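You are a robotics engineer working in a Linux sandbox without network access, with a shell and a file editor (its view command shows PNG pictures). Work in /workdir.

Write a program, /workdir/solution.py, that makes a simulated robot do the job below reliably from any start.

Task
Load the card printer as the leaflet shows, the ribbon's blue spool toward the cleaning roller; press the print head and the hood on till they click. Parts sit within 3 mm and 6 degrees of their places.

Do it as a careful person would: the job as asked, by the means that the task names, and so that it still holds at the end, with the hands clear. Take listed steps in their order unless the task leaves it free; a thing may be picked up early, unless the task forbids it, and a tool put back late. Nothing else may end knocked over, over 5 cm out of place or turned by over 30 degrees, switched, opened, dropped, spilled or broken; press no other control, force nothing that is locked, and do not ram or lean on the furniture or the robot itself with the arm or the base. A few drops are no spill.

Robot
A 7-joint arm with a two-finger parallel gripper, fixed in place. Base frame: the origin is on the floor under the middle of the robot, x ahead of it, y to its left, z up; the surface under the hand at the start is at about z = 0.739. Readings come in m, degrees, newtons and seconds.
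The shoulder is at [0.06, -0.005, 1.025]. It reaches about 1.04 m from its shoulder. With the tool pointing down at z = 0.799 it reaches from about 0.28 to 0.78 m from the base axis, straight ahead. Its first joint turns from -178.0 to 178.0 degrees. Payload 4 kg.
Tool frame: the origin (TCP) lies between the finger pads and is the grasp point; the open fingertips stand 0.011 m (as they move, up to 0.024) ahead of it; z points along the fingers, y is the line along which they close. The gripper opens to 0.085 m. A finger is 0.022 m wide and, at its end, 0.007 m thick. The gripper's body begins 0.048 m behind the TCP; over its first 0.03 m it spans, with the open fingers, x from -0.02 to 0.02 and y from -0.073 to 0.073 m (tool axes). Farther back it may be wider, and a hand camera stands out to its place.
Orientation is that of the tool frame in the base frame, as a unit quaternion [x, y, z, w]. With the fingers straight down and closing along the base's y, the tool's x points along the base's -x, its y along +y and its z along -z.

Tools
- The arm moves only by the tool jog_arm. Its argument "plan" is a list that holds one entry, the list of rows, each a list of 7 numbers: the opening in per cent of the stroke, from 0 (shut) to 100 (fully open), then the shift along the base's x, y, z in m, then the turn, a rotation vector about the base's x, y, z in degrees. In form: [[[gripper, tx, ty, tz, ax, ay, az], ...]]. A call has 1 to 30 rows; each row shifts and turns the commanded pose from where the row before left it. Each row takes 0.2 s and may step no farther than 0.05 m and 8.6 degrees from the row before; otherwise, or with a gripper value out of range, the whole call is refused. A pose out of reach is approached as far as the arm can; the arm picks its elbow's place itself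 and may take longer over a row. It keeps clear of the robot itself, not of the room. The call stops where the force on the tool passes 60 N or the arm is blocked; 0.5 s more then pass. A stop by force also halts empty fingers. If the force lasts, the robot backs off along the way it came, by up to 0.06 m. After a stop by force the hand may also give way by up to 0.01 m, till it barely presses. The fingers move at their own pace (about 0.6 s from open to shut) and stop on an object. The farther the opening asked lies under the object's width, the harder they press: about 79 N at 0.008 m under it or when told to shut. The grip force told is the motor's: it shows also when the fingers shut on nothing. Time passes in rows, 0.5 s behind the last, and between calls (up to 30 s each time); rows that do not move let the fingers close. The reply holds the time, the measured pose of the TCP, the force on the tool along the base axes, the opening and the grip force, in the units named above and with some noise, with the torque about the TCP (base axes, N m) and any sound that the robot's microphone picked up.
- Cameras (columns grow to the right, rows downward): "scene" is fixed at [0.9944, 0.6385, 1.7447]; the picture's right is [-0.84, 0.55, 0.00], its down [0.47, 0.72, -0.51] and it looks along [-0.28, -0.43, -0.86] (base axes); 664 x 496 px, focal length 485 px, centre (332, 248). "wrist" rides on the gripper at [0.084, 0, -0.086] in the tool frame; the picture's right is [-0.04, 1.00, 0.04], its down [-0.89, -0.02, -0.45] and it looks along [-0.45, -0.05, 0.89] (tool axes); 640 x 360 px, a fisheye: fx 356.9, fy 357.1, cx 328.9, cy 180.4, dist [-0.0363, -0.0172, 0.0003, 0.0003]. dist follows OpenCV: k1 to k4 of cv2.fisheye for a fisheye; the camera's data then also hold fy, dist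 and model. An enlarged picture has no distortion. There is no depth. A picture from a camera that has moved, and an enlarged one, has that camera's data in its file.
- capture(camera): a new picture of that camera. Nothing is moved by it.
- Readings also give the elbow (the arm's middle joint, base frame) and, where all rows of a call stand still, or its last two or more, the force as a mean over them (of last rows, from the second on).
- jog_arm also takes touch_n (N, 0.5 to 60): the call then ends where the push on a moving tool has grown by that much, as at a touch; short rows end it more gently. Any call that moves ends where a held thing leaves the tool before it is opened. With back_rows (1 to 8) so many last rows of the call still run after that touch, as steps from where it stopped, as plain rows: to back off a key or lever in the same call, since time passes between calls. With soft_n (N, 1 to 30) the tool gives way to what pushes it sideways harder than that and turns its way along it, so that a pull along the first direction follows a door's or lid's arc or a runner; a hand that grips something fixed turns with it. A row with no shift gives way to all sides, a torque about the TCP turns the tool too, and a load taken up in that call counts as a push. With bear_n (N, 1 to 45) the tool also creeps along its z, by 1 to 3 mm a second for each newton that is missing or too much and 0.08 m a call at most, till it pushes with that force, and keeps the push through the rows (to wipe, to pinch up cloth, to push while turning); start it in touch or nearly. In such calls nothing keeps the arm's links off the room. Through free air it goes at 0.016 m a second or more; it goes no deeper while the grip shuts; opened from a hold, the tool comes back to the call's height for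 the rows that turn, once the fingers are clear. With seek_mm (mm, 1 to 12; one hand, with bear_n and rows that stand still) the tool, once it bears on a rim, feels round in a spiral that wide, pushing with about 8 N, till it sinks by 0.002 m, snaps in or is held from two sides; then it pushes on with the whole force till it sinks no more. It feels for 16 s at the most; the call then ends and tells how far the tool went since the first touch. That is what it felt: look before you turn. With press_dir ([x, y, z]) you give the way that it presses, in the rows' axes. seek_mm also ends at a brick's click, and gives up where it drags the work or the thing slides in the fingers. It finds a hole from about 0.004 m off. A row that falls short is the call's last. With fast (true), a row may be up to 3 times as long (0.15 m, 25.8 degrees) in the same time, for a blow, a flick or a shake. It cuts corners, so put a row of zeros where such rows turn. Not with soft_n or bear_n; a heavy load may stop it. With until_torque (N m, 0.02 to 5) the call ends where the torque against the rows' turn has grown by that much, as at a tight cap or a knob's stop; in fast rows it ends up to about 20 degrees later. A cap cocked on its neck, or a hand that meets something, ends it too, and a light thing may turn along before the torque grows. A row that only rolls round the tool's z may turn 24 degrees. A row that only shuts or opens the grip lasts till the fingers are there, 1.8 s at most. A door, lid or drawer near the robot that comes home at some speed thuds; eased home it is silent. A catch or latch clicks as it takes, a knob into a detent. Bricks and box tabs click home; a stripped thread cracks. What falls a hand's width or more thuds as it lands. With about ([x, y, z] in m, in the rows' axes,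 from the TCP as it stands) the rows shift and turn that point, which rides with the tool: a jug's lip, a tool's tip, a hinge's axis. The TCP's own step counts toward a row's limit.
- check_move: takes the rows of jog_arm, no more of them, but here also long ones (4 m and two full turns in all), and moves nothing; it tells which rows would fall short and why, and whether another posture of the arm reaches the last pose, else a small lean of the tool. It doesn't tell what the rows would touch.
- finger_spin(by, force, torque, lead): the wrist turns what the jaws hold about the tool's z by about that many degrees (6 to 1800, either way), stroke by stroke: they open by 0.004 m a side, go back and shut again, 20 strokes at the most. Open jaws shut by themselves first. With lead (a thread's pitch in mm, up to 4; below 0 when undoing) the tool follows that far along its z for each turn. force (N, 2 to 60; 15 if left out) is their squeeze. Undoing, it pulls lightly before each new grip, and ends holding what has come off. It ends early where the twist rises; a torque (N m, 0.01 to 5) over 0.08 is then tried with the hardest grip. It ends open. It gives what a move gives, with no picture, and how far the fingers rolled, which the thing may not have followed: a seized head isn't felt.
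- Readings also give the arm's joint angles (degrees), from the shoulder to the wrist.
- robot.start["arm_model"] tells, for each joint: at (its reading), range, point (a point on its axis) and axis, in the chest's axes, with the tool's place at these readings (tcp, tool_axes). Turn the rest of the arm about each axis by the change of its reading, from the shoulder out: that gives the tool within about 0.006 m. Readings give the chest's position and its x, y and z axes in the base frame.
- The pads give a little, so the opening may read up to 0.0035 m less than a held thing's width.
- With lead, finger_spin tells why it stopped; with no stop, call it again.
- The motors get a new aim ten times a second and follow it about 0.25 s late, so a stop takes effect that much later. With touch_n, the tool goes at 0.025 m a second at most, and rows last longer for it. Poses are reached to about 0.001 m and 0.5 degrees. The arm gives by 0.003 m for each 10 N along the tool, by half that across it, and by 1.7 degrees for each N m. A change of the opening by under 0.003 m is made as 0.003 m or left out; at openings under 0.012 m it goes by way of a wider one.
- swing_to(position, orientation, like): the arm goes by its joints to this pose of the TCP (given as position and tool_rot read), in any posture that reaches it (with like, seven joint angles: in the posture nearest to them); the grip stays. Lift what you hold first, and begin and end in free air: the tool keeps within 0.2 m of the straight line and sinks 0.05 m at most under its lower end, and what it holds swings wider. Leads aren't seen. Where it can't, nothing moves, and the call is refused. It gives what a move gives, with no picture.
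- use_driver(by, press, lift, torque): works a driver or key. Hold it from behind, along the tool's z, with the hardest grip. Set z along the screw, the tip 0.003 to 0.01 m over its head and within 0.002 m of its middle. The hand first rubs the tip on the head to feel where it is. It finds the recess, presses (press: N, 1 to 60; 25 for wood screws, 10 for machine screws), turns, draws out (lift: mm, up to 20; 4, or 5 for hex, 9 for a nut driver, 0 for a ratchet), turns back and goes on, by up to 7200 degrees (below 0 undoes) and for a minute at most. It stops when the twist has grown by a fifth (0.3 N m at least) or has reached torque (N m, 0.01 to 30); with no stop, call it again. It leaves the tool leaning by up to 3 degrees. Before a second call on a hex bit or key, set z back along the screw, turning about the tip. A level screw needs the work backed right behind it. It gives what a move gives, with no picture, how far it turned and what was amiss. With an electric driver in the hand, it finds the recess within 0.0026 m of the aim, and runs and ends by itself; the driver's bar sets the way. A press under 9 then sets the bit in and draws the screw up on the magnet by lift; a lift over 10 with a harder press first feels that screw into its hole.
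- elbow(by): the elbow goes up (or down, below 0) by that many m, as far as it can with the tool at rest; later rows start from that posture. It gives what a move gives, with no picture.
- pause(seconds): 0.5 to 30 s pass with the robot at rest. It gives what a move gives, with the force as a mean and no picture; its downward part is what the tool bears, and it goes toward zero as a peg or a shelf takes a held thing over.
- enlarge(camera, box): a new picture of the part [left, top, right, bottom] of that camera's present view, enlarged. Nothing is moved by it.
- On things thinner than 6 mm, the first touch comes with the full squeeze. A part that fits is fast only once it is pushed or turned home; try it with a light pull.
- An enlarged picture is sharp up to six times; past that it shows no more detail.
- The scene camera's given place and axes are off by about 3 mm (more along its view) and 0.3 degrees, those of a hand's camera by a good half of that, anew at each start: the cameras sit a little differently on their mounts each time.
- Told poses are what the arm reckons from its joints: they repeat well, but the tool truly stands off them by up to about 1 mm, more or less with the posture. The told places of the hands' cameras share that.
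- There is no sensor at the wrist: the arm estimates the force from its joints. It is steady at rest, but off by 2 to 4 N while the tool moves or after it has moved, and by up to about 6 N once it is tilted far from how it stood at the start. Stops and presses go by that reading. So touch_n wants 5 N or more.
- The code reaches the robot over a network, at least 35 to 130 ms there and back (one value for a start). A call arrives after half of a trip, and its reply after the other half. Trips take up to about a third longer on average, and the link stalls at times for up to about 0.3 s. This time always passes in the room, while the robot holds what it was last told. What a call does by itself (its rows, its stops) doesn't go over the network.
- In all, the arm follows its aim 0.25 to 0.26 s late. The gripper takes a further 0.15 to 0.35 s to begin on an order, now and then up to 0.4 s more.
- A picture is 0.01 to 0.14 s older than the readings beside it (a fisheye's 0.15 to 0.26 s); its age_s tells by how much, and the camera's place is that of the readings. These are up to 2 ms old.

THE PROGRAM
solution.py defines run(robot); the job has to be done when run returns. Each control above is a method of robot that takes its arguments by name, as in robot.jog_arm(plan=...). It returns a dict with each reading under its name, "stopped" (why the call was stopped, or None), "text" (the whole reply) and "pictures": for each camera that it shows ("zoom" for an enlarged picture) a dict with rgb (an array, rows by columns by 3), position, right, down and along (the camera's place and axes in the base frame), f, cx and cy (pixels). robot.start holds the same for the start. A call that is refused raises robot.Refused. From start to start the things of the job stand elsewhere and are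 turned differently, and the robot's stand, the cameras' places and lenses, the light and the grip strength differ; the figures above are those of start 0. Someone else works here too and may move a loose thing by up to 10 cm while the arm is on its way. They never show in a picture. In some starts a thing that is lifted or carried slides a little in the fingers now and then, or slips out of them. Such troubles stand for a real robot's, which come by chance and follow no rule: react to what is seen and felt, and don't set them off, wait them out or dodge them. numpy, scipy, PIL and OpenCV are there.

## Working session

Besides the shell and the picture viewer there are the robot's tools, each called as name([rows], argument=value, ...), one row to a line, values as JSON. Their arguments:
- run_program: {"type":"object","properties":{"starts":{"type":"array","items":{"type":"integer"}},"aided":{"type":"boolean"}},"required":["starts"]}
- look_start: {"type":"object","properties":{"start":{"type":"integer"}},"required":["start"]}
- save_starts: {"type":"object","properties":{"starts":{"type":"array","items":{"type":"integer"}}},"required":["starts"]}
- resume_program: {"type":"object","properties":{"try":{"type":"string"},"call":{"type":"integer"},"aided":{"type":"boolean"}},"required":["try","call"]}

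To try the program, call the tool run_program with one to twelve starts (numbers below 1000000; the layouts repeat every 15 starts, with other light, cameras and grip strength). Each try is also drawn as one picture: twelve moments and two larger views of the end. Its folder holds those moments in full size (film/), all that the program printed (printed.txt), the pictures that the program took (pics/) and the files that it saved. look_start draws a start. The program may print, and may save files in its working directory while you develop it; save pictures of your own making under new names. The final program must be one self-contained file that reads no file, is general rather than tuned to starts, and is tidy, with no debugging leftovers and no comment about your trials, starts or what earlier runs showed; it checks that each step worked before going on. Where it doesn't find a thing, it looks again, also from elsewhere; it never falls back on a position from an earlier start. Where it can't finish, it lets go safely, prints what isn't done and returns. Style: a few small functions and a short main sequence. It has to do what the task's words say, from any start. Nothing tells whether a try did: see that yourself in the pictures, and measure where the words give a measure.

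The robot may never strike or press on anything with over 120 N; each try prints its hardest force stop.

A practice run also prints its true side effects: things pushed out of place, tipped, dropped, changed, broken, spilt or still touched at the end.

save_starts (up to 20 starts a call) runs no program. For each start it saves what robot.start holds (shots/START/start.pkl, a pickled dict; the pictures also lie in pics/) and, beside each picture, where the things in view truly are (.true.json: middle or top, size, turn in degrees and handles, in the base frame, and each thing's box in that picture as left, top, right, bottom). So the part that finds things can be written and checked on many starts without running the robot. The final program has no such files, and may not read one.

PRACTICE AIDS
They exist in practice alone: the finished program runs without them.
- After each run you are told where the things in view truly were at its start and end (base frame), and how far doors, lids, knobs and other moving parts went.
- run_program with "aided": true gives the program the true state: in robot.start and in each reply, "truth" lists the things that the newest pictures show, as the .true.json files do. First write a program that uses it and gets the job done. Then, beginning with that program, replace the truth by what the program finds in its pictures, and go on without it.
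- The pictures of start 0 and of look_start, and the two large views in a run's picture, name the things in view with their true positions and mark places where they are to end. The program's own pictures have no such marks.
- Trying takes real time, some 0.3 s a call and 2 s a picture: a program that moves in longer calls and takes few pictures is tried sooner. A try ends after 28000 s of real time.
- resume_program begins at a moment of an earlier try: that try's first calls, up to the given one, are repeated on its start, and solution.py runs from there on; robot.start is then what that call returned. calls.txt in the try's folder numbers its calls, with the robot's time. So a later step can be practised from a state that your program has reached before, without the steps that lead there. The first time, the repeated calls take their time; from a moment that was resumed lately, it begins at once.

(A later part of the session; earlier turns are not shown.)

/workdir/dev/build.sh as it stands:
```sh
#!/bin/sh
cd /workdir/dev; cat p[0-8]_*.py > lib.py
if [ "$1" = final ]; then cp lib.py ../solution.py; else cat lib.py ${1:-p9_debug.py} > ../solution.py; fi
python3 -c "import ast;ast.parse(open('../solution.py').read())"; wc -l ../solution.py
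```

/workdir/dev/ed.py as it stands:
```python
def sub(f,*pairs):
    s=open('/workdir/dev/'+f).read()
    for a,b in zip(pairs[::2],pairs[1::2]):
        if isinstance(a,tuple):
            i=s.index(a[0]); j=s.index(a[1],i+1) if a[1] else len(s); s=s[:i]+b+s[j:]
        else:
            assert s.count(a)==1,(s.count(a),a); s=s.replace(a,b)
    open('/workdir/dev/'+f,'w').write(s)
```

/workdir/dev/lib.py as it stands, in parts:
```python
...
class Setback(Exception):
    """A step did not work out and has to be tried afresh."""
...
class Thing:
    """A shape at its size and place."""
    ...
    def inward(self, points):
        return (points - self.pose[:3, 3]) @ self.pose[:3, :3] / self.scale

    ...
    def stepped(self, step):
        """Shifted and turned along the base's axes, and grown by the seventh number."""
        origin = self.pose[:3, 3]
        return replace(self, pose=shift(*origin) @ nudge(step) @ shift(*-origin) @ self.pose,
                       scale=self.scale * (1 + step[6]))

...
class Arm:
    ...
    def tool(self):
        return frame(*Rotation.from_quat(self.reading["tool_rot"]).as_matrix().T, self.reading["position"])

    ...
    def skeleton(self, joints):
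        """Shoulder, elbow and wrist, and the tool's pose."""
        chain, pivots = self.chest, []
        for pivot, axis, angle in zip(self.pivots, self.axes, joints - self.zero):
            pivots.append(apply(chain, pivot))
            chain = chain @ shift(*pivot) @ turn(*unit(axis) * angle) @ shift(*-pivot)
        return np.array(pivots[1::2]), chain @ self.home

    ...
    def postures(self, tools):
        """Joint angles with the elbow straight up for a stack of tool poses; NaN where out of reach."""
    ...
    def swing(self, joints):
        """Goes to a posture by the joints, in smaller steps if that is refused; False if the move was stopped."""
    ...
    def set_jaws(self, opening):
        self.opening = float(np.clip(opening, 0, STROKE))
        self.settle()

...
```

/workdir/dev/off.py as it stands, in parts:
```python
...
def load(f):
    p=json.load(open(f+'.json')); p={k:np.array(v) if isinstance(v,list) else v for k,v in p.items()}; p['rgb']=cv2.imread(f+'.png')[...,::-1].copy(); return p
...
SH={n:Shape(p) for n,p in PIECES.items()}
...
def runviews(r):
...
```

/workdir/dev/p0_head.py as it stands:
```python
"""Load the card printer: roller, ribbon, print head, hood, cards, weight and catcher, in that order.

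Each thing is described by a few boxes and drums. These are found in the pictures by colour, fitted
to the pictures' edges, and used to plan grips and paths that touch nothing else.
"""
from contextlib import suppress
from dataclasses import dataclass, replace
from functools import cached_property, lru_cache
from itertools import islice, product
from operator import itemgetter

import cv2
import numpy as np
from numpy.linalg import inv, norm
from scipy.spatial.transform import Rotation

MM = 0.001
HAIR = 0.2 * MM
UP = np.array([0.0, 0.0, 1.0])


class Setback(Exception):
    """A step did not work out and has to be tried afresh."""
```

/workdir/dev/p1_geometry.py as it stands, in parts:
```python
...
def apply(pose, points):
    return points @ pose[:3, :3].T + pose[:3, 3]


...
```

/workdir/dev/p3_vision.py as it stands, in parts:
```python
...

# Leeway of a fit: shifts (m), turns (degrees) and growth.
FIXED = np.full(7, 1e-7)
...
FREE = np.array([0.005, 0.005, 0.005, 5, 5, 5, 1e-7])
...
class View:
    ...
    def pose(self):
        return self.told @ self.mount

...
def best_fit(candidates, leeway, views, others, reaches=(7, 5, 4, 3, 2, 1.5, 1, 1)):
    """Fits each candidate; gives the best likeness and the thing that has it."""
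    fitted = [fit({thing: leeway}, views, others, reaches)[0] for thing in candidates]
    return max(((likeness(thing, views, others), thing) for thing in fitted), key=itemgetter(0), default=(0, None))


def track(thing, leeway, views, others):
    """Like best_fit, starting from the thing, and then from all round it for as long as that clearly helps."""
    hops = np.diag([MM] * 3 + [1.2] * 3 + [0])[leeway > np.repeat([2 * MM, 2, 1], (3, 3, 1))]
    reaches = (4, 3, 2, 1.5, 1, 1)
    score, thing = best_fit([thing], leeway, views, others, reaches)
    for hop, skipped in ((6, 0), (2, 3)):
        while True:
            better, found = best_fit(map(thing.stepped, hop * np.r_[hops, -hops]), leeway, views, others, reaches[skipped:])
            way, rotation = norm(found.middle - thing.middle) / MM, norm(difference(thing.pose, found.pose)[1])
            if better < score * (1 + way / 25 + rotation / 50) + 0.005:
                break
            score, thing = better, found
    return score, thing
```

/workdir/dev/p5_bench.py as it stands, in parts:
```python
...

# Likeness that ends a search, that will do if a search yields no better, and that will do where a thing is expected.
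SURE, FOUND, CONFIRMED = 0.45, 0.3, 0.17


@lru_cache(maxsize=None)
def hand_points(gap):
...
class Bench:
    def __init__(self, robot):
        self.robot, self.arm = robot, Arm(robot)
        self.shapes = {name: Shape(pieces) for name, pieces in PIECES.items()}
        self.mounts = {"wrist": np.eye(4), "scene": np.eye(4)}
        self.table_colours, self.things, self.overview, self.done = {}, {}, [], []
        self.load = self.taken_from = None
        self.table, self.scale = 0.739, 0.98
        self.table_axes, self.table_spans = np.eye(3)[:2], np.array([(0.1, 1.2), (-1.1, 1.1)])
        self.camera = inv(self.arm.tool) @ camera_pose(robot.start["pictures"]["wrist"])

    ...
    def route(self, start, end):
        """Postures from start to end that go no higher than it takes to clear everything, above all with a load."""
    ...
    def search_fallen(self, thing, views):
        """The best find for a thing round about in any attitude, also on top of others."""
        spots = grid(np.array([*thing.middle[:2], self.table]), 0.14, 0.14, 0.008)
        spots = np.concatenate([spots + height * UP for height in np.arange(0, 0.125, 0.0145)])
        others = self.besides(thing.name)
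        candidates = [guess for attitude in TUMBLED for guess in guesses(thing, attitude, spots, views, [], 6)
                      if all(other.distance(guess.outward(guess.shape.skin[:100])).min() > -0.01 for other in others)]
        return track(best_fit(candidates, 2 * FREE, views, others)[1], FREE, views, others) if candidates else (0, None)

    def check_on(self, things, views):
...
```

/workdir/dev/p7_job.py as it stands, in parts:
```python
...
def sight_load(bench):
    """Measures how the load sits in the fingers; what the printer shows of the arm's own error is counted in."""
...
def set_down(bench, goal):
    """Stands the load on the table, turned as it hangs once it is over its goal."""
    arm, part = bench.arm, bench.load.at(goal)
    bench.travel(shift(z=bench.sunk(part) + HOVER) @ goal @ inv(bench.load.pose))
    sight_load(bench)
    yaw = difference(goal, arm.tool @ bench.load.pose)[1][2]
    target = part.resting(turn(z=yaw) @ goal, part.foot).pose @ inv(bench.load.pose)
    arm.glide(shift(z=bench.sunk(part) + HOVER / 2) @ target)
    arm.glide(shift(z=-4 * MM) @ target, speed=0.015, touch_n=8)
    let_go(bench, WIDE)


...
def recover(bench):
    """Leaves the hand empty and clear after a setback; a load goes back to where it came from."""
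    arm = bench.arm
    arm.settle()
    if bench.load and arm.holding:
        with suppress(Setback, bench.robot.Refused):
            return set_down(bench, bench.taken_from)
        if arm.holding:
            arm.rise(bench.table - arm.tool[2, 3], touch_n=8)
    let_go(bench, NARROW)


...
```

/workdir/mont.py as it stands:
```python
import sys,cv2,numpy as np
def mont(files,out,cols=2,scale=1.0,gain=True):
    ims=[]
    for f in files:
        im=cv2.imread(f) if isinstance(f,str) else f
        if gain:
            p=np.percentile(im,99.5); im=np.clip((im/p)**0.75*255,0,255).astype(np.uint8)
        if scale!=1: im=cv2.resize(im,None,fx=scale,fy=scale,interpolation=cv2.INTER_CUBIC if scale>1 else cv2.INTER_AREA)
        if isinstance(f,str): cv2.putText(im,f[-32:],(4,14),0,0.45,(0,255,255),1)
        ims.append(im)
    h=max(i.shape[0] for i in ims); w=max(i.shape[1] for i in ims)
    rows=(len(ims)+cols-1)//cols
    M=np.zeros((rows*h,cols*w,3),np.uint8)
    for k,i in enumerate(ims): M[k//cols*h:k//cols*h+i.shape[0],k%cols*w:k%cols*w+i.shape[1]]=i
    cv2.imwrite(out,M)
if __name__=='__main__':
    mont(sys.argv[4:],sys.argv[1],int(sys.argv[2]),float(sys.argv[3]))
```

```bash
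cd /workdir/dev && cat > slips.py <<'EOF'
from u import *
import glob
exec(open('p0_head.py').read()); exec(open('p1_geometry.py').read())
np.set_printoptions(precision=0)
for r in [r for a in sys.argv[1:] for r in sorted(glob.glob('/workdir/runs/'+a))]:
    try: d=pickle.load(open(r+'/log.pkl','rb')); P=d['things']['printer'][0]
    except Exception: continue
    tp=None
    for i,(n,k,rep,st) in enumerate(d['calls'],1):
        if st[:3]==['jog','settle','set_jaws'] and 't' in rep: tp=rep['t']; p0=np.array(rep['position'])
        if 'left the tool' in (rep.get('stopped') or ''):
            nm=[t for c,t in d['notes'] if c<=i and 'PLAN' in t][-1]; p=np.array(rep['position'])
            print(r[-12:],i,nm[5:45].split('goal')[0],n,st[1:4],f"{rep['t']-tp:.1f}s way {norm(p-p0)*100:.0f}cm",apply(inv(P),p)*100)
EOF
python3 slips.py '01*'; python3 tr.py 019_start31 | cut -c1-170
```

```text
   38 PLAN cleaning roller w11 c13 tilt 10>10 goal [0.71 0.08 0.8 ]
   70 PLAN ribbon cassette w12 c12 tilt 10>10 goal [0.36 0.46 0.74]
   fit ribbon cassette [27] 0.02 [-3.3 8.1 -0.0] [0.0 0.0 -3.4]
   fit ribbon cassette [28, 29] 0.02 [1.6 9.0 -0.0] [0.0 0.0 1.1]
   84 PLAN ribbon cassette w12 c11 tilt 15>15 goal [0.36 0.46 0.74]
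100 glide<set_down [0.5 0.2 -21.3] g0 [368.4 468.8 828.8] F[-0.8 -0.8 0.6] gap12.0/83 stopped in row 9: the force on the tool changed by as much a
   107 PLAN ribbon cassette w12 c9 tilt 0>0 goal [0.7 0.16 0.79]
   138 PLAN print head w28 c21 tilt 3>5 goal [ 0.54 -0.31 0.75]
   fit print head [49, 50] 0.13 [0.9 -0.1 -4.9] [1.9 -4.1 -0.7]
   fit print head [51, 52] 0.07 [-0.8 -2.0 -0.4] [-0.5 0.4 -1.5]
161 glide<rise [0.0 0.0 -63.3] g16 [645.1 -365.1 805.3] F[1.8 -0.3 -1.3] gap28.0/82 stopped in row 2: the force on the tool changed by as much a
   fit print head [53, 54] 0.35 [-3.3 -3.8 -18.3] [1.5 2.2 -2.1]
   171 PLAN print head w28 c21 tilt 3>5 goal [ 0.54 -0.31 0.75]
187 glide<set_down [0.2 0.2 -21.2] g16 [503.4 -329.4 768.9] F[-0.4 0.0 -1.3] gap28.0/83 stopped in row 9: the force on the tool changed by as much a
   194 PLAN print head w28 c33 tilt 25>65 goal [ 0.52 -0.32 0.74]
   fit print head [62] 0.45 [1.3 0.4 0.0] [-0.0 0.0 -0.7]
   fit print head [63, 64] 0.48 [-0.9 -3.6 0.2] [-4.7 1.9 0.3]
   223 PLAN print head w28 c19 tilt 0>0 goal [0.7 0.18 0.79]
246 glide<lower [0.0 0.1 -41.2] g16 [702.0 180.1 854.9] F[0.5 0.5 3.6] gap28.0/83  heard: snap
   254 PLAN hood w15 c9 tilt 0>0 goal [0.7 0.15 0.82]
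281 glide<press [-0.4 -0.1 -3.0] g3 [705.2 146.4 887.1] F[-5.6 -1.0 6.1] gap14.8/82  heard: snap
   289 PLAN card stack w50 c9 tilt 0>0 goal [0.72 0.01 0.79]
   322 PLAN card weight w21 c25 tilt 0>0 goal [0.72 0.01 0.82]
   355 PLAN card catcher w2 c73 tilt 25>25 goal [0.69 0.29 0.76]Traceback (most recent call last):
  File "/workdir/dev/slips.py", line 9, in <module>
    for i,(n,k,rep,st) in enumerate(d['calls'],1):
                                    ~^^^^^^^^^
KeyError: 'calls'
```

```bash
cd /workdir/dev && python3 slips.py '01[3-9]*'; python3 tr.py 019_start31 146 171 | cut -c1-170; cat vw.py
```

```text
s/013_start3 50 cleaning roller w32 c19 tilt 10>10  swing_to ['travel', 'insert', 'install'] 3.9s way 11cm [-27.  -3.  17.]
s/016_start3 101 ribbon cassette w33 c17 tilt 15>15  swing_to ['travel', 'insert', 'install'] 6.7s way 10cm [ 26. -18.  15.]
s/016_start3 189 hood w16 c8 tilt 0>0  jog_arm ['glide', 'rise', 'pick'] 2.5s way 3cm [34. 19.  9.]
s/016_start3 243 card stack w54 c12 tilt 15>15  swing_to ['travel', 'insert', 'install'] 4.5s way 14cm [10. 11. 17.]
/018_start23 187 print head w28 c43 tilt 7>7  jog_arm ['glide', 'rise', 'pick'] 1.5s way 2cm [-23.  21.   5.]
/018_start23 205 print head w28 c43 tilt 7>7  swing_to ['travel', 'set_down', 'install'] 9.5s way 34cm [-48.  -2.  10.]
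/018_start31 154 print head w28 c21 tilt 3>3  swing_to ['<genexpr>', 'swing', 'travel'] 8.5s way 38cm [-51.  12.  41.]
s/018_start7 187 card stack w54 c8 tilt 0>0  swing_to ['travel', 'insert', 'install'] 5.5s way 12cm [-13.  17.  15.]
s/018_start9 136 print head w28 c21 tilt 3>3  swing_to ['travel', 'set_down', 'install'] 8.5s way 18cm [-37. -10.   6.]
/019_start23 112 print head w27 c43 tilt 7>5  swing_to ['travel', 'set_down', 'install'] 7.7s way 23cm [-40.   6.   8.]
/019_start23 134 print head w27 c32 tilt 28>60  swing_to ['travel', 'set_down', 'install'] 7.3s way 12cm [-41.   6.  14.]
   fit print head [47] 0.84 [0.4 0.2 -0.0] [-0.0 0.0 0.2]
147 glide<pick [1.9 0.1 -60.3] g50 [642.7 -366.7 769.0] F[-0.6 0.5 -0.3] gap49.6/0 
   fit print head [48] 0.76 [-0.3 0.1 -0.0] [0.0 0.0 -0.1]
149 glide<pick [0.3 0.4 0.6] g50 [643.3 -366.1 770.7] F[-1.4 -0.4 -0.3] gap49.6/0 
150 settle<set_jaws [0.0 0.0 0.0] g16 [643.2 -366.1 770.6] F[-1.5 -0.3 -0.2] gap28.0/82 
151 glide<rise [0.0 0.0 35.0] g16 [643.3 -365.8 805.1] F[0.5 -0.1 -0.6] gap28.0/83 
152 swing<travel<set_down  [503.7 -328.9 805.1] F[0.5 -0.2 -0.3] gap28.0/82 
153 settle<travel [0.0 0.0 0.0] g16 [503.9 -328.9 804.7] F[0.6 -0.1 -0.4] gap28.0/83 
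   fit print head [49, 50] 0.13 [0.9 -0.1 -4.9] [1.9 -4.1 -0.7]
156 settle<recover [0.0 0.0 0.0] g16 [503.9 -328.9 804.8] F[0.6 -0.1 -0.5] gap28.0/83 
157 swing<travel<set_down  [644.2 -364.7 805.6] F[-0.4 -0.6 -2.0] gap28.0/83 
158 settle<travel [0.0 0.0 0.0] g16 [644.1 -364.8 805.7] F[-0.4 -0.6 -1.9] gap28.0/82 
   fit print head [51, 52] 0.07 [-0.8 -2.0 -0.4] [-0.5 0.4 -1.5]
161 glide<rise [0.0 0.0 -63.3] g16 [645.1 -365.1 805.3] F[1.8 -0.3 -1.3] gap28.0/82 stopped in row 2: the force on the tool changed by as much a
162 ease<let_go [0.0 0.0 0.0] g16 [644.2 -365.1 805.4] F[-0.3 0.2 -1.2] gap28.0/83 
163 settle<set_jaws [0.0 0.0 0.0] g36 [644.1 -365.1 805.4] F[-0.3 0.3 -1.6] gap36.4/0 
164 glide<let_go [-2.9 -1.3 59.9] g36 [640.9 -365.9 864.9] F[0.6 0.8 -1.2] gap36.4/0 
165 swing<travel<look_down_on  [631.2 -359.1 1229.2] F[0.7 -0.6 -1.9] gap36.4/0 
166 swing<travel<look_down_on  [622.3 -322.9 1186.0] F[1.2 -1.8 0.5] gap36.4/0 
167 swing<travel<look_down_on  [638.4 -333.0 1024.2] F[2.4 -1.0 -1.1] gap36.4/0 
168 swing<travel<look_down_on  [638.1 -334.4 973.7] F[2.1 -0.8 -1.1] gap36.4/0 
169 settle<travel [0.0 0.0 0.0] g36 [638.0 -334.4 974.3] F[2.2 -1.0 -1.1] gap36.4/0 
   fit print head [53, 54] 0.35 [-3.3 -3.8 -18.3] [1.5 2.2 -2.1]
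   fit print head [53, 54] 0.73 [-0.0 0.0 0.0] [-0.0 0.0 0.0]
   171 PLAN print head w28 c21 tilt 3>5 goal [ 0.54 -0.31 0.75]
"""vw.py run call [call...]: overlays of the fits made after those calls"""
from off import *
s,d,V=runviews(sys.argv[1]); ims=[]
import os
Z=int(os.environ.get('Z',400))
for v in V: v.mount=d['mounts'][v.camera]
for c,nm,p0,p1,sc,vs,oth in d['fits']:
    if str(c) in sys.argv[2:] and os.environ.get('N','') in nm:
        t=Thing(nm,SH[nm],p1,d['things']['printer'][1]); O=[Thing(n,SH[n],*x) for n,x in oth.items()]
        for i in vs:
            v=V[i]; crop=int(np.clip(1.6*t.radius*v.focal/norm(t.middle-v.eye),40,v.size.min()//2))
            im=draw(v,[t]+[o for o in O if o.name=='printer'],O,crop=crop,zoom=Z/2/crop); cv2.putText(im,f'{c} {nm} {sc:.2f}/{likeness(t,[v],O):.2f}',(3,14),0,.45,(0,255,255),1); ims.append(im)
mont(ims,'/tmp/a.png',min(len(ims),1280//Z),1,False)
```

```bash
cd /workdir/dev && Z=600 python3 vw.py 019_start31 155; python3 - <<'EOF'
from u import *
d=pickle.load(open('../runs/019_start31/log.pkl','rb'))
for i in (151,152,161): print(d['calls'][i-1][2]['text'][:420].replace('\n',' | '))
EOF
```

```text
t: 331.7 | position: [0.6433, -0.3658, 0.8051] | tool_rot: [-0.241, 0.97, 0.005, 0.023] | wrist_force: [0.5, -0.1, -0.6] | mean force: [0.29, 0.01, -0.73] | torque: [0.12, -0.04, 0.09] | finger_gap: 0.028 | gripper_force: 82.6 | joint angles: [-32.2, 64.4, 3.6, 42.6, -5.9, 71.7, -116.7] | elbow: [0.3791, -0.2069, 1.206] | joints allow a turn about the tool's z of: [70.0, -310.0] | chest position: [0.0, -0.0001, 1.0247] | chest axes: [[1.0, 
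t: 334.4 | position: [0.5037, -0.3289, 0.8051] | tool_rot: [-0.257, 0.966, 0.01, 0.041] | wrist_force: [0.5, -0.2, -0.3] | torque: [-0.02, 0.12, 0.16] | finger_gap: 0.028 | gripper_force: 82.1 | joint angles: [-38.3, 45.9, 1.5, 84.5, -7.5, 48.0, -105.9] | elbow: [0.294, -0.1922, 1.317] | chest position: [0.0, -0.0001, 1.0247] | chest axes: [[1.0, 0.0, 0.0], [0.0, 1.0, 0.0], [0.0, 0.0, 1.0]]
t: 344.3 | position: [0.6451, -0.3651, 0.8053] | tool_rot: [-0.243, 0.97, 0.005, 0.026] | wrist_force: [1.8, -0.3, -1.3] | torque: [0.05, -0.11, 0.08] | finger_gap: 0.028 | gripper_force: 82.2 | joint angles: [-32.6, 64.5, 1.8, 42.5, -4.4, 71.5, -117.1] | elbow: [0.377, -0.209, 1.2059] | joints allow a turn about the tool's z of: [70.0, -310.0] | chest position: [0.0, -0.0001, 1.0247] | chest axes: [[1.0, 0.0, 0.0], [0.0, 1.0, 0.0], [0.0,
```

View /tmp/a.png

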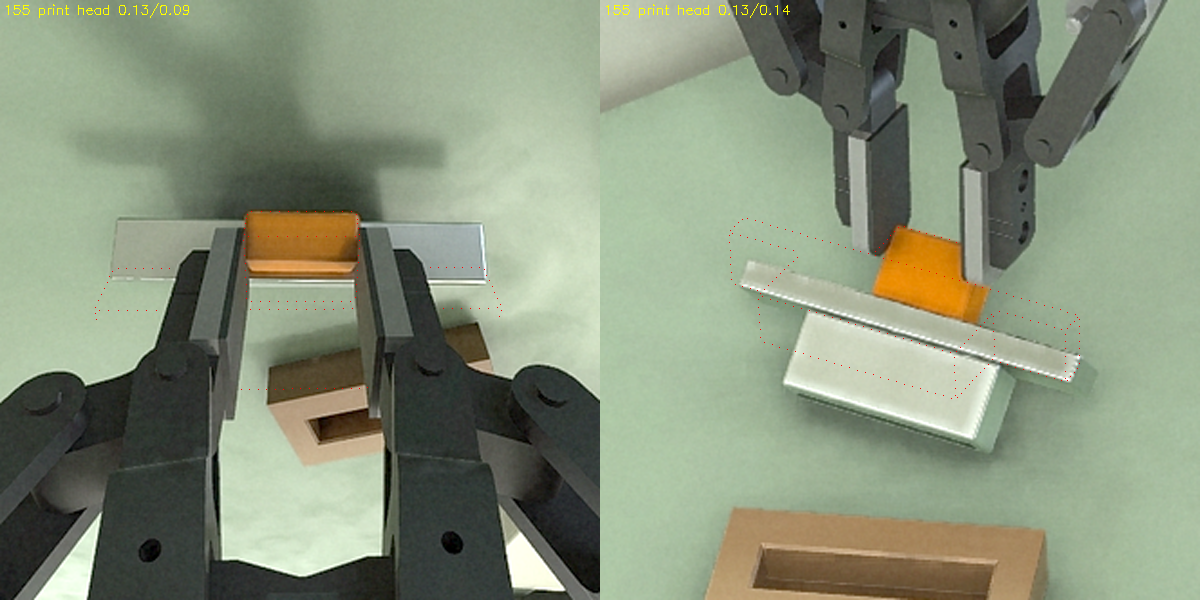

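```bash
cd /workdir/dev && python3 - <<'EOF'
from ed import sub
import re,glob,pickle
import numpy as np
for f in ('p5_bench.py','p7_job.py'):
    s=open(f).read().replace('taken_from','refuge'); open(f,'w').write(s)
sub('p7_job.py','''@ goal @ inv(bench.load.pose))
    sight_load(bench)
''','''@ goal @ inv(bench.load.pose))
    bench.refuge = goal
    sight_load(bench)
''','a load goes back to where it came from.','a load goes back to the last place that was free for it.')
for r in sorted(glob.glob('../runs/01[6-9]*')):
    d=pickle.load(open(r+'/log.pkl','rb'))
    for c,t in d['notes']:
        if 'PLAN' in t: nm=t[5:40]
        if 'SIGHT' in t:
            v=np.array([float(x) for x in re.findall(r'-?\d+\.\d*',t)])
            if np.linalg.norm(v[:3])>3 or np.linalg.norm(v[3:6])>3: print(r[8:],c,nm,v[:6])
EOF
cat > p9_drop.txt <<'EOF'
import random
_travel, _dropped = Bench.travel, set()
def _t(b, tool):
    if b.load and b.load.name not in _dropped:
        name = b.load.name; _dropped.add(name)
        rng = random.Random(f"{name}{b.robot.start['pictures']['scene']['f']}")
        if rng.random() < 0.6:
            path = [b.arm.joints, *b.route(b.arm.joints, b.arm.postures(tool[None])[0])]
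            L = [norm(b.arm.skeleton(p)[1][:3, 3] - b.arm.skeleton(q)[1][:3, 3]) for p, q in zip(path, path[1:])]
            left = rng.uniform(0.15, 0.999) * sum(L)
            for p, q, l in zip(path, path[1:], L):
                b.arm.swing(p + (q - p) * min(1, left / max(l, 1e-6))); left -= l
                if left <= 0: break
            was = b.arm.opening; b.arm.set_jaws(b.arm.gap + 8); b.arm.set_jaws(was)
            raise Setback(f"TEST DROP @{len(b.robot.calls)} {(b.things['printer'].inward(b.arm.tool[:3, 3]) * 100).round()}")
    _travel(b, tool)
Bench.travel = _t
EOF
cat p9_debug.py p9_drop.txt > /tmp/p9d.py; ./build.sh /tmp/p9d.py
```

```text
016_start10 331 card weight w23 c28 tilt 35>35 goal [-1.23  0.11  0.41 -3.32  2.41 -1.52]
016_start3 159 print head w30 c29 tilt 38>50 goal  [ 1.23  0.57  3.83 -1.36  2.37 -1.06]
016_start3 213 hood w16 c8 tilt 1>0 goal [ 0.64 -0 [-0.43  0.36  4.13 -0.84 -1.33 -0.21]
017_start20 85 ribbon cassette w12 c9 tilt 0>0 goa [-1.08  0.99  6.34 -0.7   0.44 -0.33]
017_start21 85 ribbon cassette w13 c11 tilt 30>30  [-2.33  0.37  6.03  1.03  2.01  0.16]
017_start21 290 card weight w23 c25 tilt 10>10 goal [ 1.31 -0.28  0.79 -0.82  4.46 -0.72]
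017_start21 324 card catcher w61 c8 tilt 0>0 goal [ [ 8.03 -0.47 -1.09 -0.06  4.92 -1.31]
017_start21 334 card catcher w61 c8 tilt 0>0 goal [ [ 1.85  1.13 -0.59 -2.25  2.    0.35]
017_start21 345 card catcher w61 c8 tilt 0>0 goal [ [ 2.32 -0.29 -1.33 -1.61  5.09  0.76]
017_start21 363 card catcher w61 c8 tilt 0>0 goal [ [ -9.73  -0.55   1.9    3.58 -11.02  -0.08]
017_start21 387 card catcher w61 c8 tilt 0>0 goal [ [-1.03  0.21  7.85  0.18  0.24  0.2 ]
018_start23 326 print head w28 c30 tilt 63>25 goal  [ 2.06  1.49  6.56 -0.47 -1.38 -0.48]
018_start7 54 cleaning roller w12 c10 tilt 0>0 go [-0.7  -0.06  8.15  0.01  0.08  0.27]
018_start7 85 ribbon cassette w33 c19 tilt 30>30  [-2.25  0.44  2.6  -0.28 -1.04 -0.36]
018_start7 121 print head w30 c29 tilt 38>50 goal  [-4.37  0.13  6.67  0.24 -7.74 -0.06]
018_start7 158 hood w16 c8 tilt 0>0 goal [0.59 0.1 [-0.34 -0.08  5.85 -0.11 -0.18  0.06]
018_start7 211 card stack w54 c8 tilt 0>0 goal [0. [ 0.08 -0.21  5.56  1.05  0.34  0.21]
018_start9 164 print head w28 c43 tilt 53>35 goal  [ 2.24 -1.06  2.31  0.03 -0.69  0.08]
018_start9 194 hood w15 c10 tilt 5>5 goal [ 0.64 - [ 1.32  0.6   3.95 -0.07  0.69  0.29]
018_start9 287 card catcher w57 c9 tilt 0>0 goal [ [ 0.79 -0.01  6.88  0.05 -0.8   0.13]
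018_start9 291 card catcher w57 c9 tilt 0>0 goal [ [ 1.89  0.19  5.21  0.35 -0.8   0.2 ]
019_start13 142 print head w28 c37 tilt 45>45 goal  [2.25 0.02 0.8  0.08 4.12 0.4 ]
019_start23 86 ribbon cassette w31 c20 tilt 20>20  [-3.78 -0.08  5.12 -0.43 -1.52 -0.53]
019_start31 98 ribbon cassette w12 c11 tilt 15>15  [-4.640e+00 -1.400e-01  1.809e+01  1.320e+00  1.000e-02  4.800e-01]
019_start31 122 ribbon cassette w12 c9 tilt 0>0 goa [-0.58 -0.12  4.59  0.22 -0.61 -0.  ]
019_start31 213 print head w28 c33 tilt 25>65 goal  [ 1.67 -0.94  3.16  0.57  5.01  0.42]
019_start31 240 print head w28 c19 tilt 0>0 goal [0 [-0.86 -0.04  4.74 -0.18 -1.23  0.12]
019_start31 271 hood w15 c9 tilt 0>0 goal [0.7  0.1 [ 0.09 -0.45  5.09  0.38  0.3   0.29]
019_start31 342 card weight w21 c25 tilt 0>0 goal [ [-0.56  0.15 -0.19  1.1   2.94  0.56]
019_start31 372 card catcher w2 c73 tilt 25>25 goal [-2.42  0.52  5.38 -0.77  1.52 -0.03]
1372 ../solution.py
```

run_program(starts=[17,18,19,22])

```text
start 17: the program ran to its end; ended at 638 s after 371 calls; force stops 0; side effects: cp cards was dropped, not set down; cp weight was dropped, not set down; picture: runs/020_start17/film.png
truly, at the start (base frame, m): cleaning roller middle [0.591, -0.458, 0.767], turned -25.0 degrees; ribbon cassette middle [0.659, 0.427, 0.775], turned 147.0 degrees; blank card stack middle [0.464, -0.003, 0.76], turned -97.0 degrees; card weight middle [0.837, 0.21, 0.755], turned 98.0 degrees; card catcher middle [0.661, -0.315, 0.759], turned 102.0 degrees; print head middle [0.477, -0.23, 0.75], turned 138.0 degrees; printer hood middle [0.466, 0.188, 0.771], turned 84.0 degrees; card printer leaflet middle [0.31, -0.138, 0.875], turned 87.0 degrees; card printer middle [0.663, 0.012, 0.79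], turned 104.0 degrees; print head rest middle [0.498, -0.434, 0.75], turned 90.0 degrees
truly, at the end (base frame, m): blank card stack middle [0.698, -0.137, 0.808], turned -77.0 degrees; card weight middle [0.699, -0.137, 0.842], turned 104.0 degrees; card catcher middle [0.626, 0.164, 0.776], turned 104.0 degrees; printer hood middle [0.663, 0.01, 0.861], turned 104.0 degrees; card printer middle [0.663, 0.012, 0.79], turned 104.0 degrees
ribbon cassette: the arm was stopped on its way: the held thing left the tool; the commanded pose is now the measured one
hood: TEST DROP @174 [21. 14. 15.]
card stack: TEST DROP @233 [ 3. 18. 14.]
card weight: TEST DROP @293 [ -1. -14.  17.]
The printer is loaded.

start 18: the program ran to its end; ended at 610 s after 335 calls; force stops 0; side effects: none; picture: runs/020_start18/film.png
truly, at the start (base frame, m): cleaning roller middle [0.698, -0.286, 0.77], turned 78.0 degrees; ribbon cassette middle [0.762, 0.323, 0.778], turned 7.0 degrees; blank card stack middle [0.473, 0.026, 0.764], turned 113.0 degrees; card weight middle [0.626, -0.387, 0.759], turned 178.0 degrees; card catcher middle [0.639, 0.369, 0.763], turned 95.0 degrees; print head middle [0.519, -0.29, 0.754], turned 38.0 degrees; printer hood middle [0.384, 0.267, 0.774], turned -58.0 degrees
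truly, at the end (base frame, m): blank card stack middle [0.662, -0.18, 0.81], turned 101.0 degrees; card weight middle [0.662, -0.18, 0.843], turned -79.0 degrees; card catcher middle [0.606, 0.12, 0.779], turned 101.0 degrees; printer hood middle [0.634, -0.034, 0.863], turned -79.0 degrees; card printer middle [0.634, -0.032, 0.792], turned 101.0 degrees
hood: TEST DROP @151 [33. 18. 16.]
card stack: TEST DROP @210 [16. 12.  7.]
card weight: TEST DROP @267 [-27.   2.  14.]
The printer is loaded.

start 19: the program ran to its end; ended at 1045 s after 502 calls; force stops 0; side effects: none; picture: runs/020_start19/film.png
truly, at the start (base frame, m): cleaning roller middle [0.646, -0.183, 0.759], turned 130.0 degrees; ribbon cassette middle [0.567, 0.396, 0.767], turned -109.0 degrees; blank card stack middle [0.48, -0.114, 0.753], turned -102.0 degrees; card weight middle [0.705, 0.356, 0.748], turned -45.0 degrees; card catcher middle [0.766, -0.202, 0.752], turned 13.0 degrees; print head middle [0.593, -0.372, 0.743], turned -13.0 degrees; printer hood middle [0.394, 0.3, 0.763], turned -74.0 degrees; print head rest middle [0.489, -0.305, 0.743], turned 133.0 degrees; card printer leaflet middle [0.314, -0.038, 0.871], turned 88.0 degrees
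truly, at the end (base frame, m): blank card stack middle [0.613, -0.064, 0.798], turned 88.0 degrees; card weight middle [0.614, -0.064, 0.831], turned -92.0 degrees; card catcher middle [0.626, 0.236, 0.768], turned -92.0 degrees; printer hood middle [0.62, 0.082, 0.85], turned -92.0 degrees; card printer middle [0.62, 0.084, 0.781], turned 88.0 degrees
ribbon cassette: TEST DROP @87 [ 4. -0. 19.]
ribbon cassette: it is not to be seen
ribbon cassette: it is not to be seen
ribbon cassette: it is not to be seen
ribbon cassette: it is not to be seen
print head: TEST DROP @248 [-38. -12.  14.]
card stack: TEST DROP @347 [-21.  10.  17.]
card stack: the arm was stopped on its way: the held thing left the tool; the commanded pose is now the measured one
card weight: TEST DROP @424 [-8. -5. 20.]
The printer is loaded.

start 22: the program ran to its end; ended at 896 s after 441 calls; force stops 0; side effects: none; picture: runs/020_start22/film.png
truly, at the start (base frame, m): cleaning roller middle [0.534, -0.291, 0.758], turned 7.0 degrees; ribbon cassette middle [0.718, 0.55, 0.766], turned -142.0 degrees; blank card stack middle [0.478, -0.023, 0.752], turned 117.0 degrees; card weight middle [0.719, -0.1, 0.747], turned -13.0 degrees; card catcher middle [0.54, 0.451, 0.751], turned 72.0 degrees; print head middle [0.468, -0.281, 0.742], turned -160.0 degrees; printer hood middle [0.363, 0.46, 0.762], turned -41.0 degrees; card printer leaflet middle [0.297, -0.004, 0.86], turned 87.0 degrees; print head rest middle [0.514, -0.136, 0.742], turned 86.0 degrees; card printer middle [0.592, 0.171, 0.781], turned 121.0 degrees
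truly, at the end (base frame, m): blank card stack middle [0.669, 0.043, 0.799], turned 121.0 degrees; card weight middle [0.67, 0.043, 0.832], turned -59.0 degrees; card catcher middle [0.514, 0.304, 0.767], turned -59.0 degrees; printer hood middle [0.594, 0.17, 0.851], turned -59.0 degrees; card printer middle [0.593, 0.172, 0.781], turned 121.0 degrees
print head: TEST DROP @124 [ 2.  0. 21.]
hood: TEST DROP @221 [ 2. -1. 21.]
card stack: TEST DROP @282 [-13.  13.  18.]
card catcher: TEST DROP @396 [21. -6. 13.]
The printer is loaded.
```

```bash
cd /workdir/dev && python3 tr.py 020_start17 | cut -c1-150 | tail -22; python3 tr.py 020_start17 266 277 | cut -c1-150; python3 tr.py 020_start19 | cut -c1-150 | head -34; python3 tr.py 020_start22 | grep -i "thud"; python3 tr.py 020_start18 | grep -i "thud"
```

```text
   38 PLAN cleaning roller w12 c11 tilt 5>5 goal [ 0.68 -0.06 0.8 ]
   70 PLAN ribbon cassette w13 c11 tilt 10>10 goal [0.66 0.03 0.79]
83 swing<travel<_t  [705.2 283.9 933.6] F[1.7 -4.2 -0.3] gap0.0/47 the held thing left the tool; the commanded pose is now the  heard: thud
   fit ribbon cassette [29, 30] 0.03 [-0.6 -0.6 -0.4] [-1.0 0.6 0.7]
   91 PLAN ribbon cassette w13 c9 tilt 0>0 goal [0.66 0.03 0.79]
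   122 PLAN print head w30 c23 tilt 28>60 goal [0.66 0.05 0.8 ]
148 glide<lower [-0.2 0.2 -41.2] g18 [650.7 64.6 866.6] F[1.9 -0.8 1.1] gap30.8/59 stopped in row 14: the force on the tool changed by as much 
153 glide<press [-0.9 0.0 -3.0] g18 [650.8 64.4 859.3] F[4.7 -0.1 12.5] gap30.8/59  heard: snap
   161 PLAN hood w16 c8 tilt 0>0 goal [0.66 0.01 0.83]
173 settle<set_jaws [0.0 0.0 0.0] g24 [468.3 191.1 896.2] F[-1.6 -1.7 -1.5] gap24.3/0  heard: thud
   fit hood [54, 55] 0.05 [-0.2 0.5 0.5] [-0.3 -0.8 0.2]
   182 PLAN hood w16 c8 tilt 0>0 goal [0.66 0.01 0.83]
211 glide<press [-0.5 -0.2 -3.0] g4 [663.0 10.3 891.7] F[-3.9 -0.4 23.9] gap16.3/59  heard: snap
   219 PLAN card stack w55 c8 tilt 0>0 goal [ 0.7 -0.14 0.79]
232 settle<set_jaws [0.0 0.0 0.0] g64 [473.8 -2.1 887.6] F[-1.1 -0.5 -1.7] gap63.6/0  heard: thud
   fit card stack [68, 69] 0.25 [-2.1 -1.7 -2.6] [-2.8 -0.7 -1.1]
   241 PLAN card stack w55 c8 tilt 0>0 goal [ 0.7 -0.14 0.79]
   278 PLAN card weight w23 c26 tilt 20>20 goal [ 0.7 -0.14 0.83]
292 settle<set_jaws [0.0 0.0 0.0] g30 [809.2 31.6 919.6] F[-0.5 -0.7 -2.2] gap30.4/0  heard: thud
   fit card weight [84, 85] 0.19 [-9.9 5.9 3.0] [-1.0 -0.5 2.3]
   301 PLAN card weight w23 c25 tilt 10>10 goal [ 0.7 -0.14 0.83]
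   336 PLAN card catcher w61 c8 tilt 0>0 goal [0.63 0.16 0.76]
266 glide<line_up [-0.1 1.0 0.1] g50 [698.4 -137.9 876.0] F[-0.7 -0.8 -0.8] gap55.7/30 
267 glide<lower [0.3 -0.4 -50.0] g50 [698.6 -137.8 830.4] F[-1.8 -0.5 3.8] gap55.7/30 
268 ease<lower [-0.1 0.3 4.5] g50 [698.0 -137.6 830.4] F[0.5 -1.2 -2.3] gap55.7/29 
269 ease<let_go [-0.6 0.2 0.0] g50 [698.0 -137.6 830.9] F[0.0 -1.1 -2.3] gap55.7/30 
270 settle<set_jaws [0.0 0.0 0.0] g64 [698.1 -137.5 831.1] F[-0.1 -1.2 -0.9] gap63.6/0 
271 glide<let_go [-1.1 -0.2 60.0] g64 [696.2 -137.0 891.9] F[-1.1 -1.4 -2.3] gap63.6/0 
   fit card stack [77, 78] 0.80 [-0.4 0.1 -1.4] [-0.8 0.3 -0.5]
274 swing<travel<_t  [700.3 -137.9 914.5] F[-0.1 -0.4 -1.7] gap63.6/0 
275 swing<travel<_t  [804.2 212.4 945.2] F[-0.6 -2.1 -2.4] gap63.6/0 
276 settle<travel [0.0 0.0 0.0] g64 [804.2 212.3 945.0] F[-0.4 -2.3 -2.6] gap63.6/0 
   38 PLAN cleaning roller w12 c14 tilt 5>5 goal [0.62 0.01 0.79]
   72 PLAN ribbon cassette w13 c9 tilt 0>0 goal [0.62 0.1 0.78]
   fit ribbon cassette [29, 30] 0.06 [0.0 0.2 -0.5] [2.1 -0.1 1.0]
   fit ribbon cassette [29, 30, 31, 32] 0.25 [-0.7 0.3 0.2] [0.3 0.5 -0.9]
   fit ribbon cassette [33, 34, 35, 36] 0.15 [0.0 -0.2 0.0] [-0.0 0.0 0.9]
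   fit ribbon cassette [37, 38] 0.06 [0.1 0.4 -0.4] [2.3 -0.2 0.8]
   fit ribbon cassette [37, 38, 39, 40] 0.22 [0.5 -0.4 0.4] [-0.2 -0.2 0.2]
   fit ribbon cassette [41, 42, 43, 44] 0.15 [0.1 0.3 0.0] [-0.0 0.0 0.3]
   fit ribbon cassette [45, 46] 0.06 [0.3 -0.1 -0.6] [2.3 -0.3 0.8]
   fit ribbon cassette [45, 46, 47, 48] 0.24 [0.8 -0.3 0.6] [0.1 -0.6 0.3]
   fit ribbon cassette [49, 50, 51, 52] 0.17 [-0.1 0.0 -0.0] [-0.0 0.0 0.2]
   fit ribbon cassette [53, 54] 0.06 [0.3 0.1 -0.4] [2.2 -0.4 0.8]
   fit ribbon cassette [53, 54, 55, 56] 0.23 [1.1 -0.2 0.9] [0.1 -0.8 0.3]
   fit ribbon cassette [57, 58, 59, 60] 0.15 [0.7 -0.4 0.0] [-0.0 0.0 0.5]
   fit ribbon cassette [61, 62] 0.06 [0.1 0.2 -0.5] [2.4 0.1 0.8]
   200 PLAN ribbon cassette w13 c10 tilt 29>15 goal [0.62 0.1 0.78]
   230 PLAN print head w29 c32 tilt 43>45 goal [0.62 0.12 0.79]
244 swing<_t<insert   REFUSED it found no way there; nothing moved
   fit print head [79, 80] 0.01 [-0.5 -0.4 0.0] [-0.0 0.1 0.6]
   256 PLAN print head w29 c32 tilt 43>45 goal [0.62 0.12 0.79]
268 swing<travel<_t   REFUSED it found no way there; nothing moved
281 glide<lower [0.1 -0.1 -40.6] g17 [622.3 135.1 859.4] F[1.6 -2.1 -9.0] gap29.5/81 stopped in row 13: the force on the tool changed by as much 
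292 glide<press [-1.3 -0.3 -3.0] g17 [622.4 134.6 847.4] F[1.8 0.4 28.4] gap29.5/82  heard: snap
   300 PLAN hood w15 c8 tilt 0>0 goal [0.62 0.08 0.82]
323 glide<press [-0.3 0.1 -3.0] g3 [619.9 83.3 880.5] F[-1.3 1.2 9.4] gap15.5/81  heard: snap
   331 PLAN card stack w53 c16 tilt 15>15 goal [ 0.61 -0.06 0.78]
   fit card stack [102, 103] 0.08 [-0.1 1.6 0.9] [-0.4 0.9 0.2]
   355 PLAN card stack w53 c10 tilt 5>5 goal [ 0.61 -0.06 0.78]
366 swing<travel<_t  [472.3 -172.1 872.2] F[0.5 0.4 1.3] gap46.8/0 the held thing left the tool; the commanded pose is now the 
   fit card stack [107, 108] 0.16 [-6.2 -2.9 -3.4] [-1.2 -2.0 1.7]
   374 PLAN card stack w53 c8 tilt 0>0 goal [ 0.61 -0.06 0.78]
   410 PLAN card weight w22 c26 tilt 10>10 goal [ 0.61 -0.06 0.82]
   fit card weight [123, 124] 0.39 [-1.1 -0.3 -2.1] [-2.5 -1.9 0.2]
   fit card weight [123, 124] 0.33 [-0.4 0.1 0.0] [-0.0 0.0 0.4]
281 settle<set_jaws [0.0 0.0 0.0] g62 [550.8 -9.8 912.8] F[0.0 1.0 -2.8] gap62.8/0  heard: thud
150 settle<set_jaws [0.0 0.0 0.0] g24 [394.9 267.6 905.3] F[-0.2 -0.2 -3.2] gap23.9/0  heard: thud
266 settle<set_jaws [0.0 0.0 0.0] g30 [659.8 -302.2 890.3] F[1.1 0.7 -0.8] gap29.9/0  heard: thud
```

```bash
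cd /workdir/dev && python3 - <<'EOF'
from u import *
d=pickle.load(open('../runs/020_start19/log.pkl','rb'))
P=d['things']['printer'][0]
for c,nm,p0,p1,sc,vs,_ in d['fits']:
    if 'cass' in nm and 88<c<215 and sc>.2: T=np.linalg.inv(P)@p1; print(c,round(sc,2),(T[:3,3]*1e3).round(),Rot.from_matrix(T[:3,:3]).as_euler('ZYX',degrees=True).round())
EOF
Z=320 python3 vw.py 020_start19 101 200 102 100
```

```text
102 0.25 [37. -1. 94.] [ 38. -30. -31.]
127 0.22 [26. -8. 73.] [ 27.   0. -21.]
151 0.24 [26. -9. 74.] [ 27.   0. -21.]
175 0.23 [ 27. -10.  74.] [ 27.   0. -22.]
200 0.67 [39. -9. 91.] [ 27. -24. -32.]
204 0.67 [39. -9. 92.] [ 27. -24. -32.]
206 0.6 [39. -9. 92.] [ 27. -24. -32.]
214 0.65 [ 17.  -0. 123.] [-0.  0. -0.]
```

View /tmp/a.png

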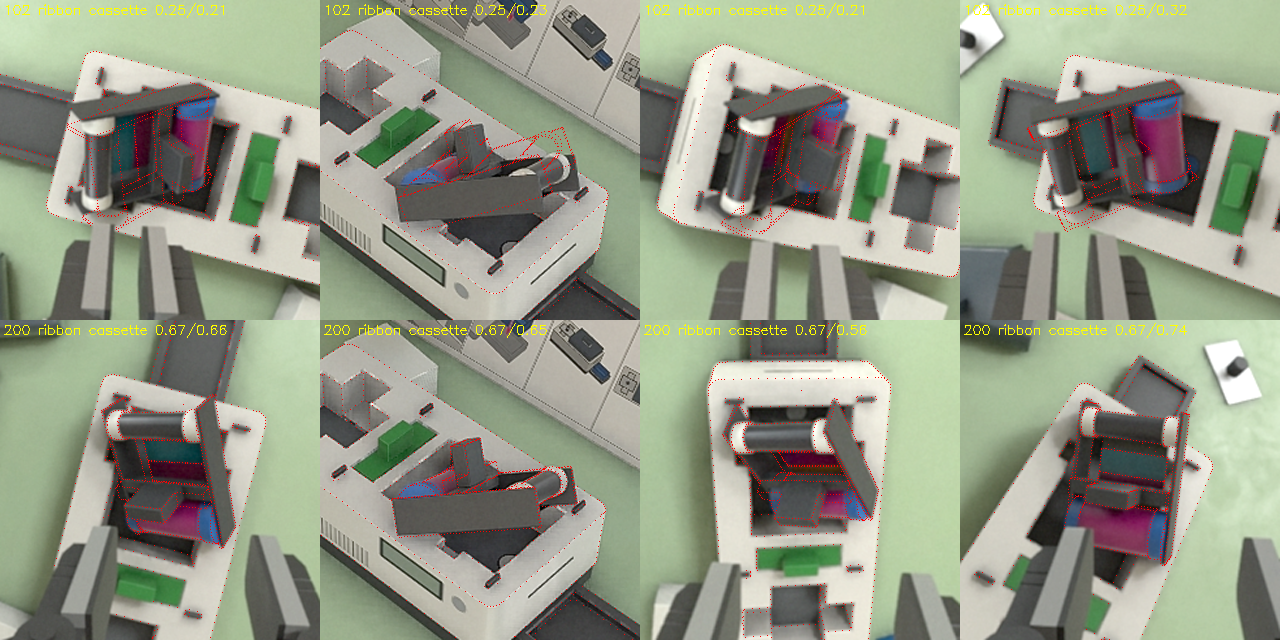

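```bash
cd /workdir/dev && python3 - <<'EOF'
from ed import sub
sub('p5_bench.py','''        return track(best_fit(candidates, 2 * FREE, views, others)[1], FREE, views, others) if candidates else (0, None)
''','''        return track(close_in(candidates, views, others), FREE, views, others) if candidates else (0, None)
''',
'''# Likeness that ends a search, that will do if a search yields no better, and that will do where a thing is expected.
SURE, FOUND, CONFIRMED = 0.45, 0.3, 0.17


''','')
sub('p3_vision.py','def track(','''def close_in(candidates, views, others):
    """The best fit from rough guesses in any attitude; the best few are shaken and fitted anew till one is sure."""
    chance, finds = np.random.default_rng(0), []
    for _ in range(6):
        finds = sorted(finds + [best_fit([thing], 2 * FREE, views, others) for thing in candidates], key=itemgetter(0))[-6:]
        if finds[-1][0] > SURE:
            break
        candidates = [thing.stepped(chance.normal(0, 1.5 * FREE)) for _, thing in finds * 6]
    return finds[-1][1]


def track(''','''# Leeway of a fit''','''# Likeness that ends a search, that will do if a search yields no better, and that will do where a thing is expected.
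SURE, FOUND, CONFIRMED = 0.45, 0.3, 0.17

# Leeway of a fit''')
EOF
./build.sh /tmp/p9d.py
cat > fall.py <<'EOF'
"""replays search_fallen"""
from off import *
for r in [r for a in sys.argv[1:] for r in sorted(glob.glob('/workdir/runs/'+a))]:
    s,d,V=runviews(r); b=Bench.__new__(Bench); k=d['things']['printer'][1]; prev=None
    for v in V: v.mount=d['mounts'][v.camera]
    for f in d['fits']:
        c,nm,p0,p1,sc,vs,oth=f
        if len(vs)==2 and (prev is None or prev[5]!=vs): prev=f
        if len(vs)==4 and V[vs[1]].camera=='scene':
            b.things={n:Thing(n,SH[n],*x) for n,x in oth.items()}; b.table=b.things['printer'].pose[2,3]; t0=time.time()
            q,t=b.search_fallen(Thing(nm,SH[nm],prev[2],k),[V[i] for i in vs]); T=inv(b.things['printer'].pose)@t.pose
            print(r[-11:],c,nm,f'{sc:.2f} > {q:.2f}',(T[:3,3]*1e3).round(),Rot.from_matrix(T[:3,:3]).as_euler('ZYX',degrees=True).round(),f'{time.time()-t0:.0f}s',flush=True)
EOF
export OMP_NUM_THREADS=1 OPENBLAS_NUM_THREADS=1; (timeout 560 python3 fall.py 020_start19 > /tmp/m1.txt 2>&1 &  timeout 560 python3 fall.py 020_start22 '020_start1[78]' > /tmp/m2.txt 2>&1; wait); cat /tmp/m1.txt /tmp/m2.txt
```

```text
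1382 ../solution.py
020_start19 102 ribbon cassette 0.25 > 0.66 [39. -9. 92.] [ 27. -23. -32.] 218s
020_start19 127 ribbon cassette 0.22 > 0.68 [39. -9. 92.] [ 26. -24. -32.] 218s
020_start22 139 print head 0.72 > 0.72 [80. 97. 10.] [-54. -88. -25.] 116s
020_start22 236 hood 0.79 > 0.79 [ 30. -40.  83.] [ 5. 10. 18.] 166s
020_start22 411 card catcher 0.72 > 0.72 [243. -56.  13.] [-44.  18.   1.] 21s
```

```bash
cd /workdir/dev && cat > ins.py <<'EOF'
from u import *
import glob
tot=0
for r in [r for a in sys.argv[1:] for r in sorted(glob.glob('/workdir/runs/'+a))]:
    d=pickle.load(open(r+'/log.pkl','rb')); plans=[(c,t) for c,t in d['notes'] if 'PLAN' in t]+[(9999,'')]
    for (c,t),(e,_) in zip(plans,plans[1:]):
        L=[(i,rep) for i,(n,k,rep,st) in enumerate(d['calls'],1) if c<i<=e and st[1:3]==['glide','lower']]
        pr=sum(1 for i,(n,k,rep,st) in enumerate(d['calls'],1) if c<i<=e and st[1:3]==['glide','press'])
        tot+=bool(L)
        if len(L)>1 or (pr and 'head' not in t and 'hood' not in t): print(r[-11:],t[5:].split('goal')[0],[i for i,_ in L],'press',pr)
print(tot,'insertions')
EOF
python3 ins.py '01[6-9]*' '02*'; sed -i 's/rng.uniform(0.15, 0.999)/rng.uniform(0.6, 0.999)/' p9_drop.txt; cat p9_debug.py p9_drop.txt > /tmp/p9d.py; ./build.sh /tmp/p9d.py
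```

```text
/017_start2 card catcher w61 c8 tilt 0>0  [278, 284] press 0
017_start21 card catcher w61 c8 tilt 0>0  [326, 336, 350] press 12
/017_start4 card catcher w58 c11 tilt 10>10  [267, 273] press 0
018_start15 card weight w22 c28 tilt 25>25  [237] press 4
018_start23 cleaning roller w11 c10 tilt 0>0  [74, 86, 96] press 8
018_start23 print head w28 c34 tilt 58>30  [235, 256, 279] press 43
018_start23 print head w28 c30 tilt 63>25  [332, 355, 374] press 41
/018_start9 card catcher w57 c9 tilt 0>0  [293, 304] press 4
124 insertions
1382 ../solution.py
```

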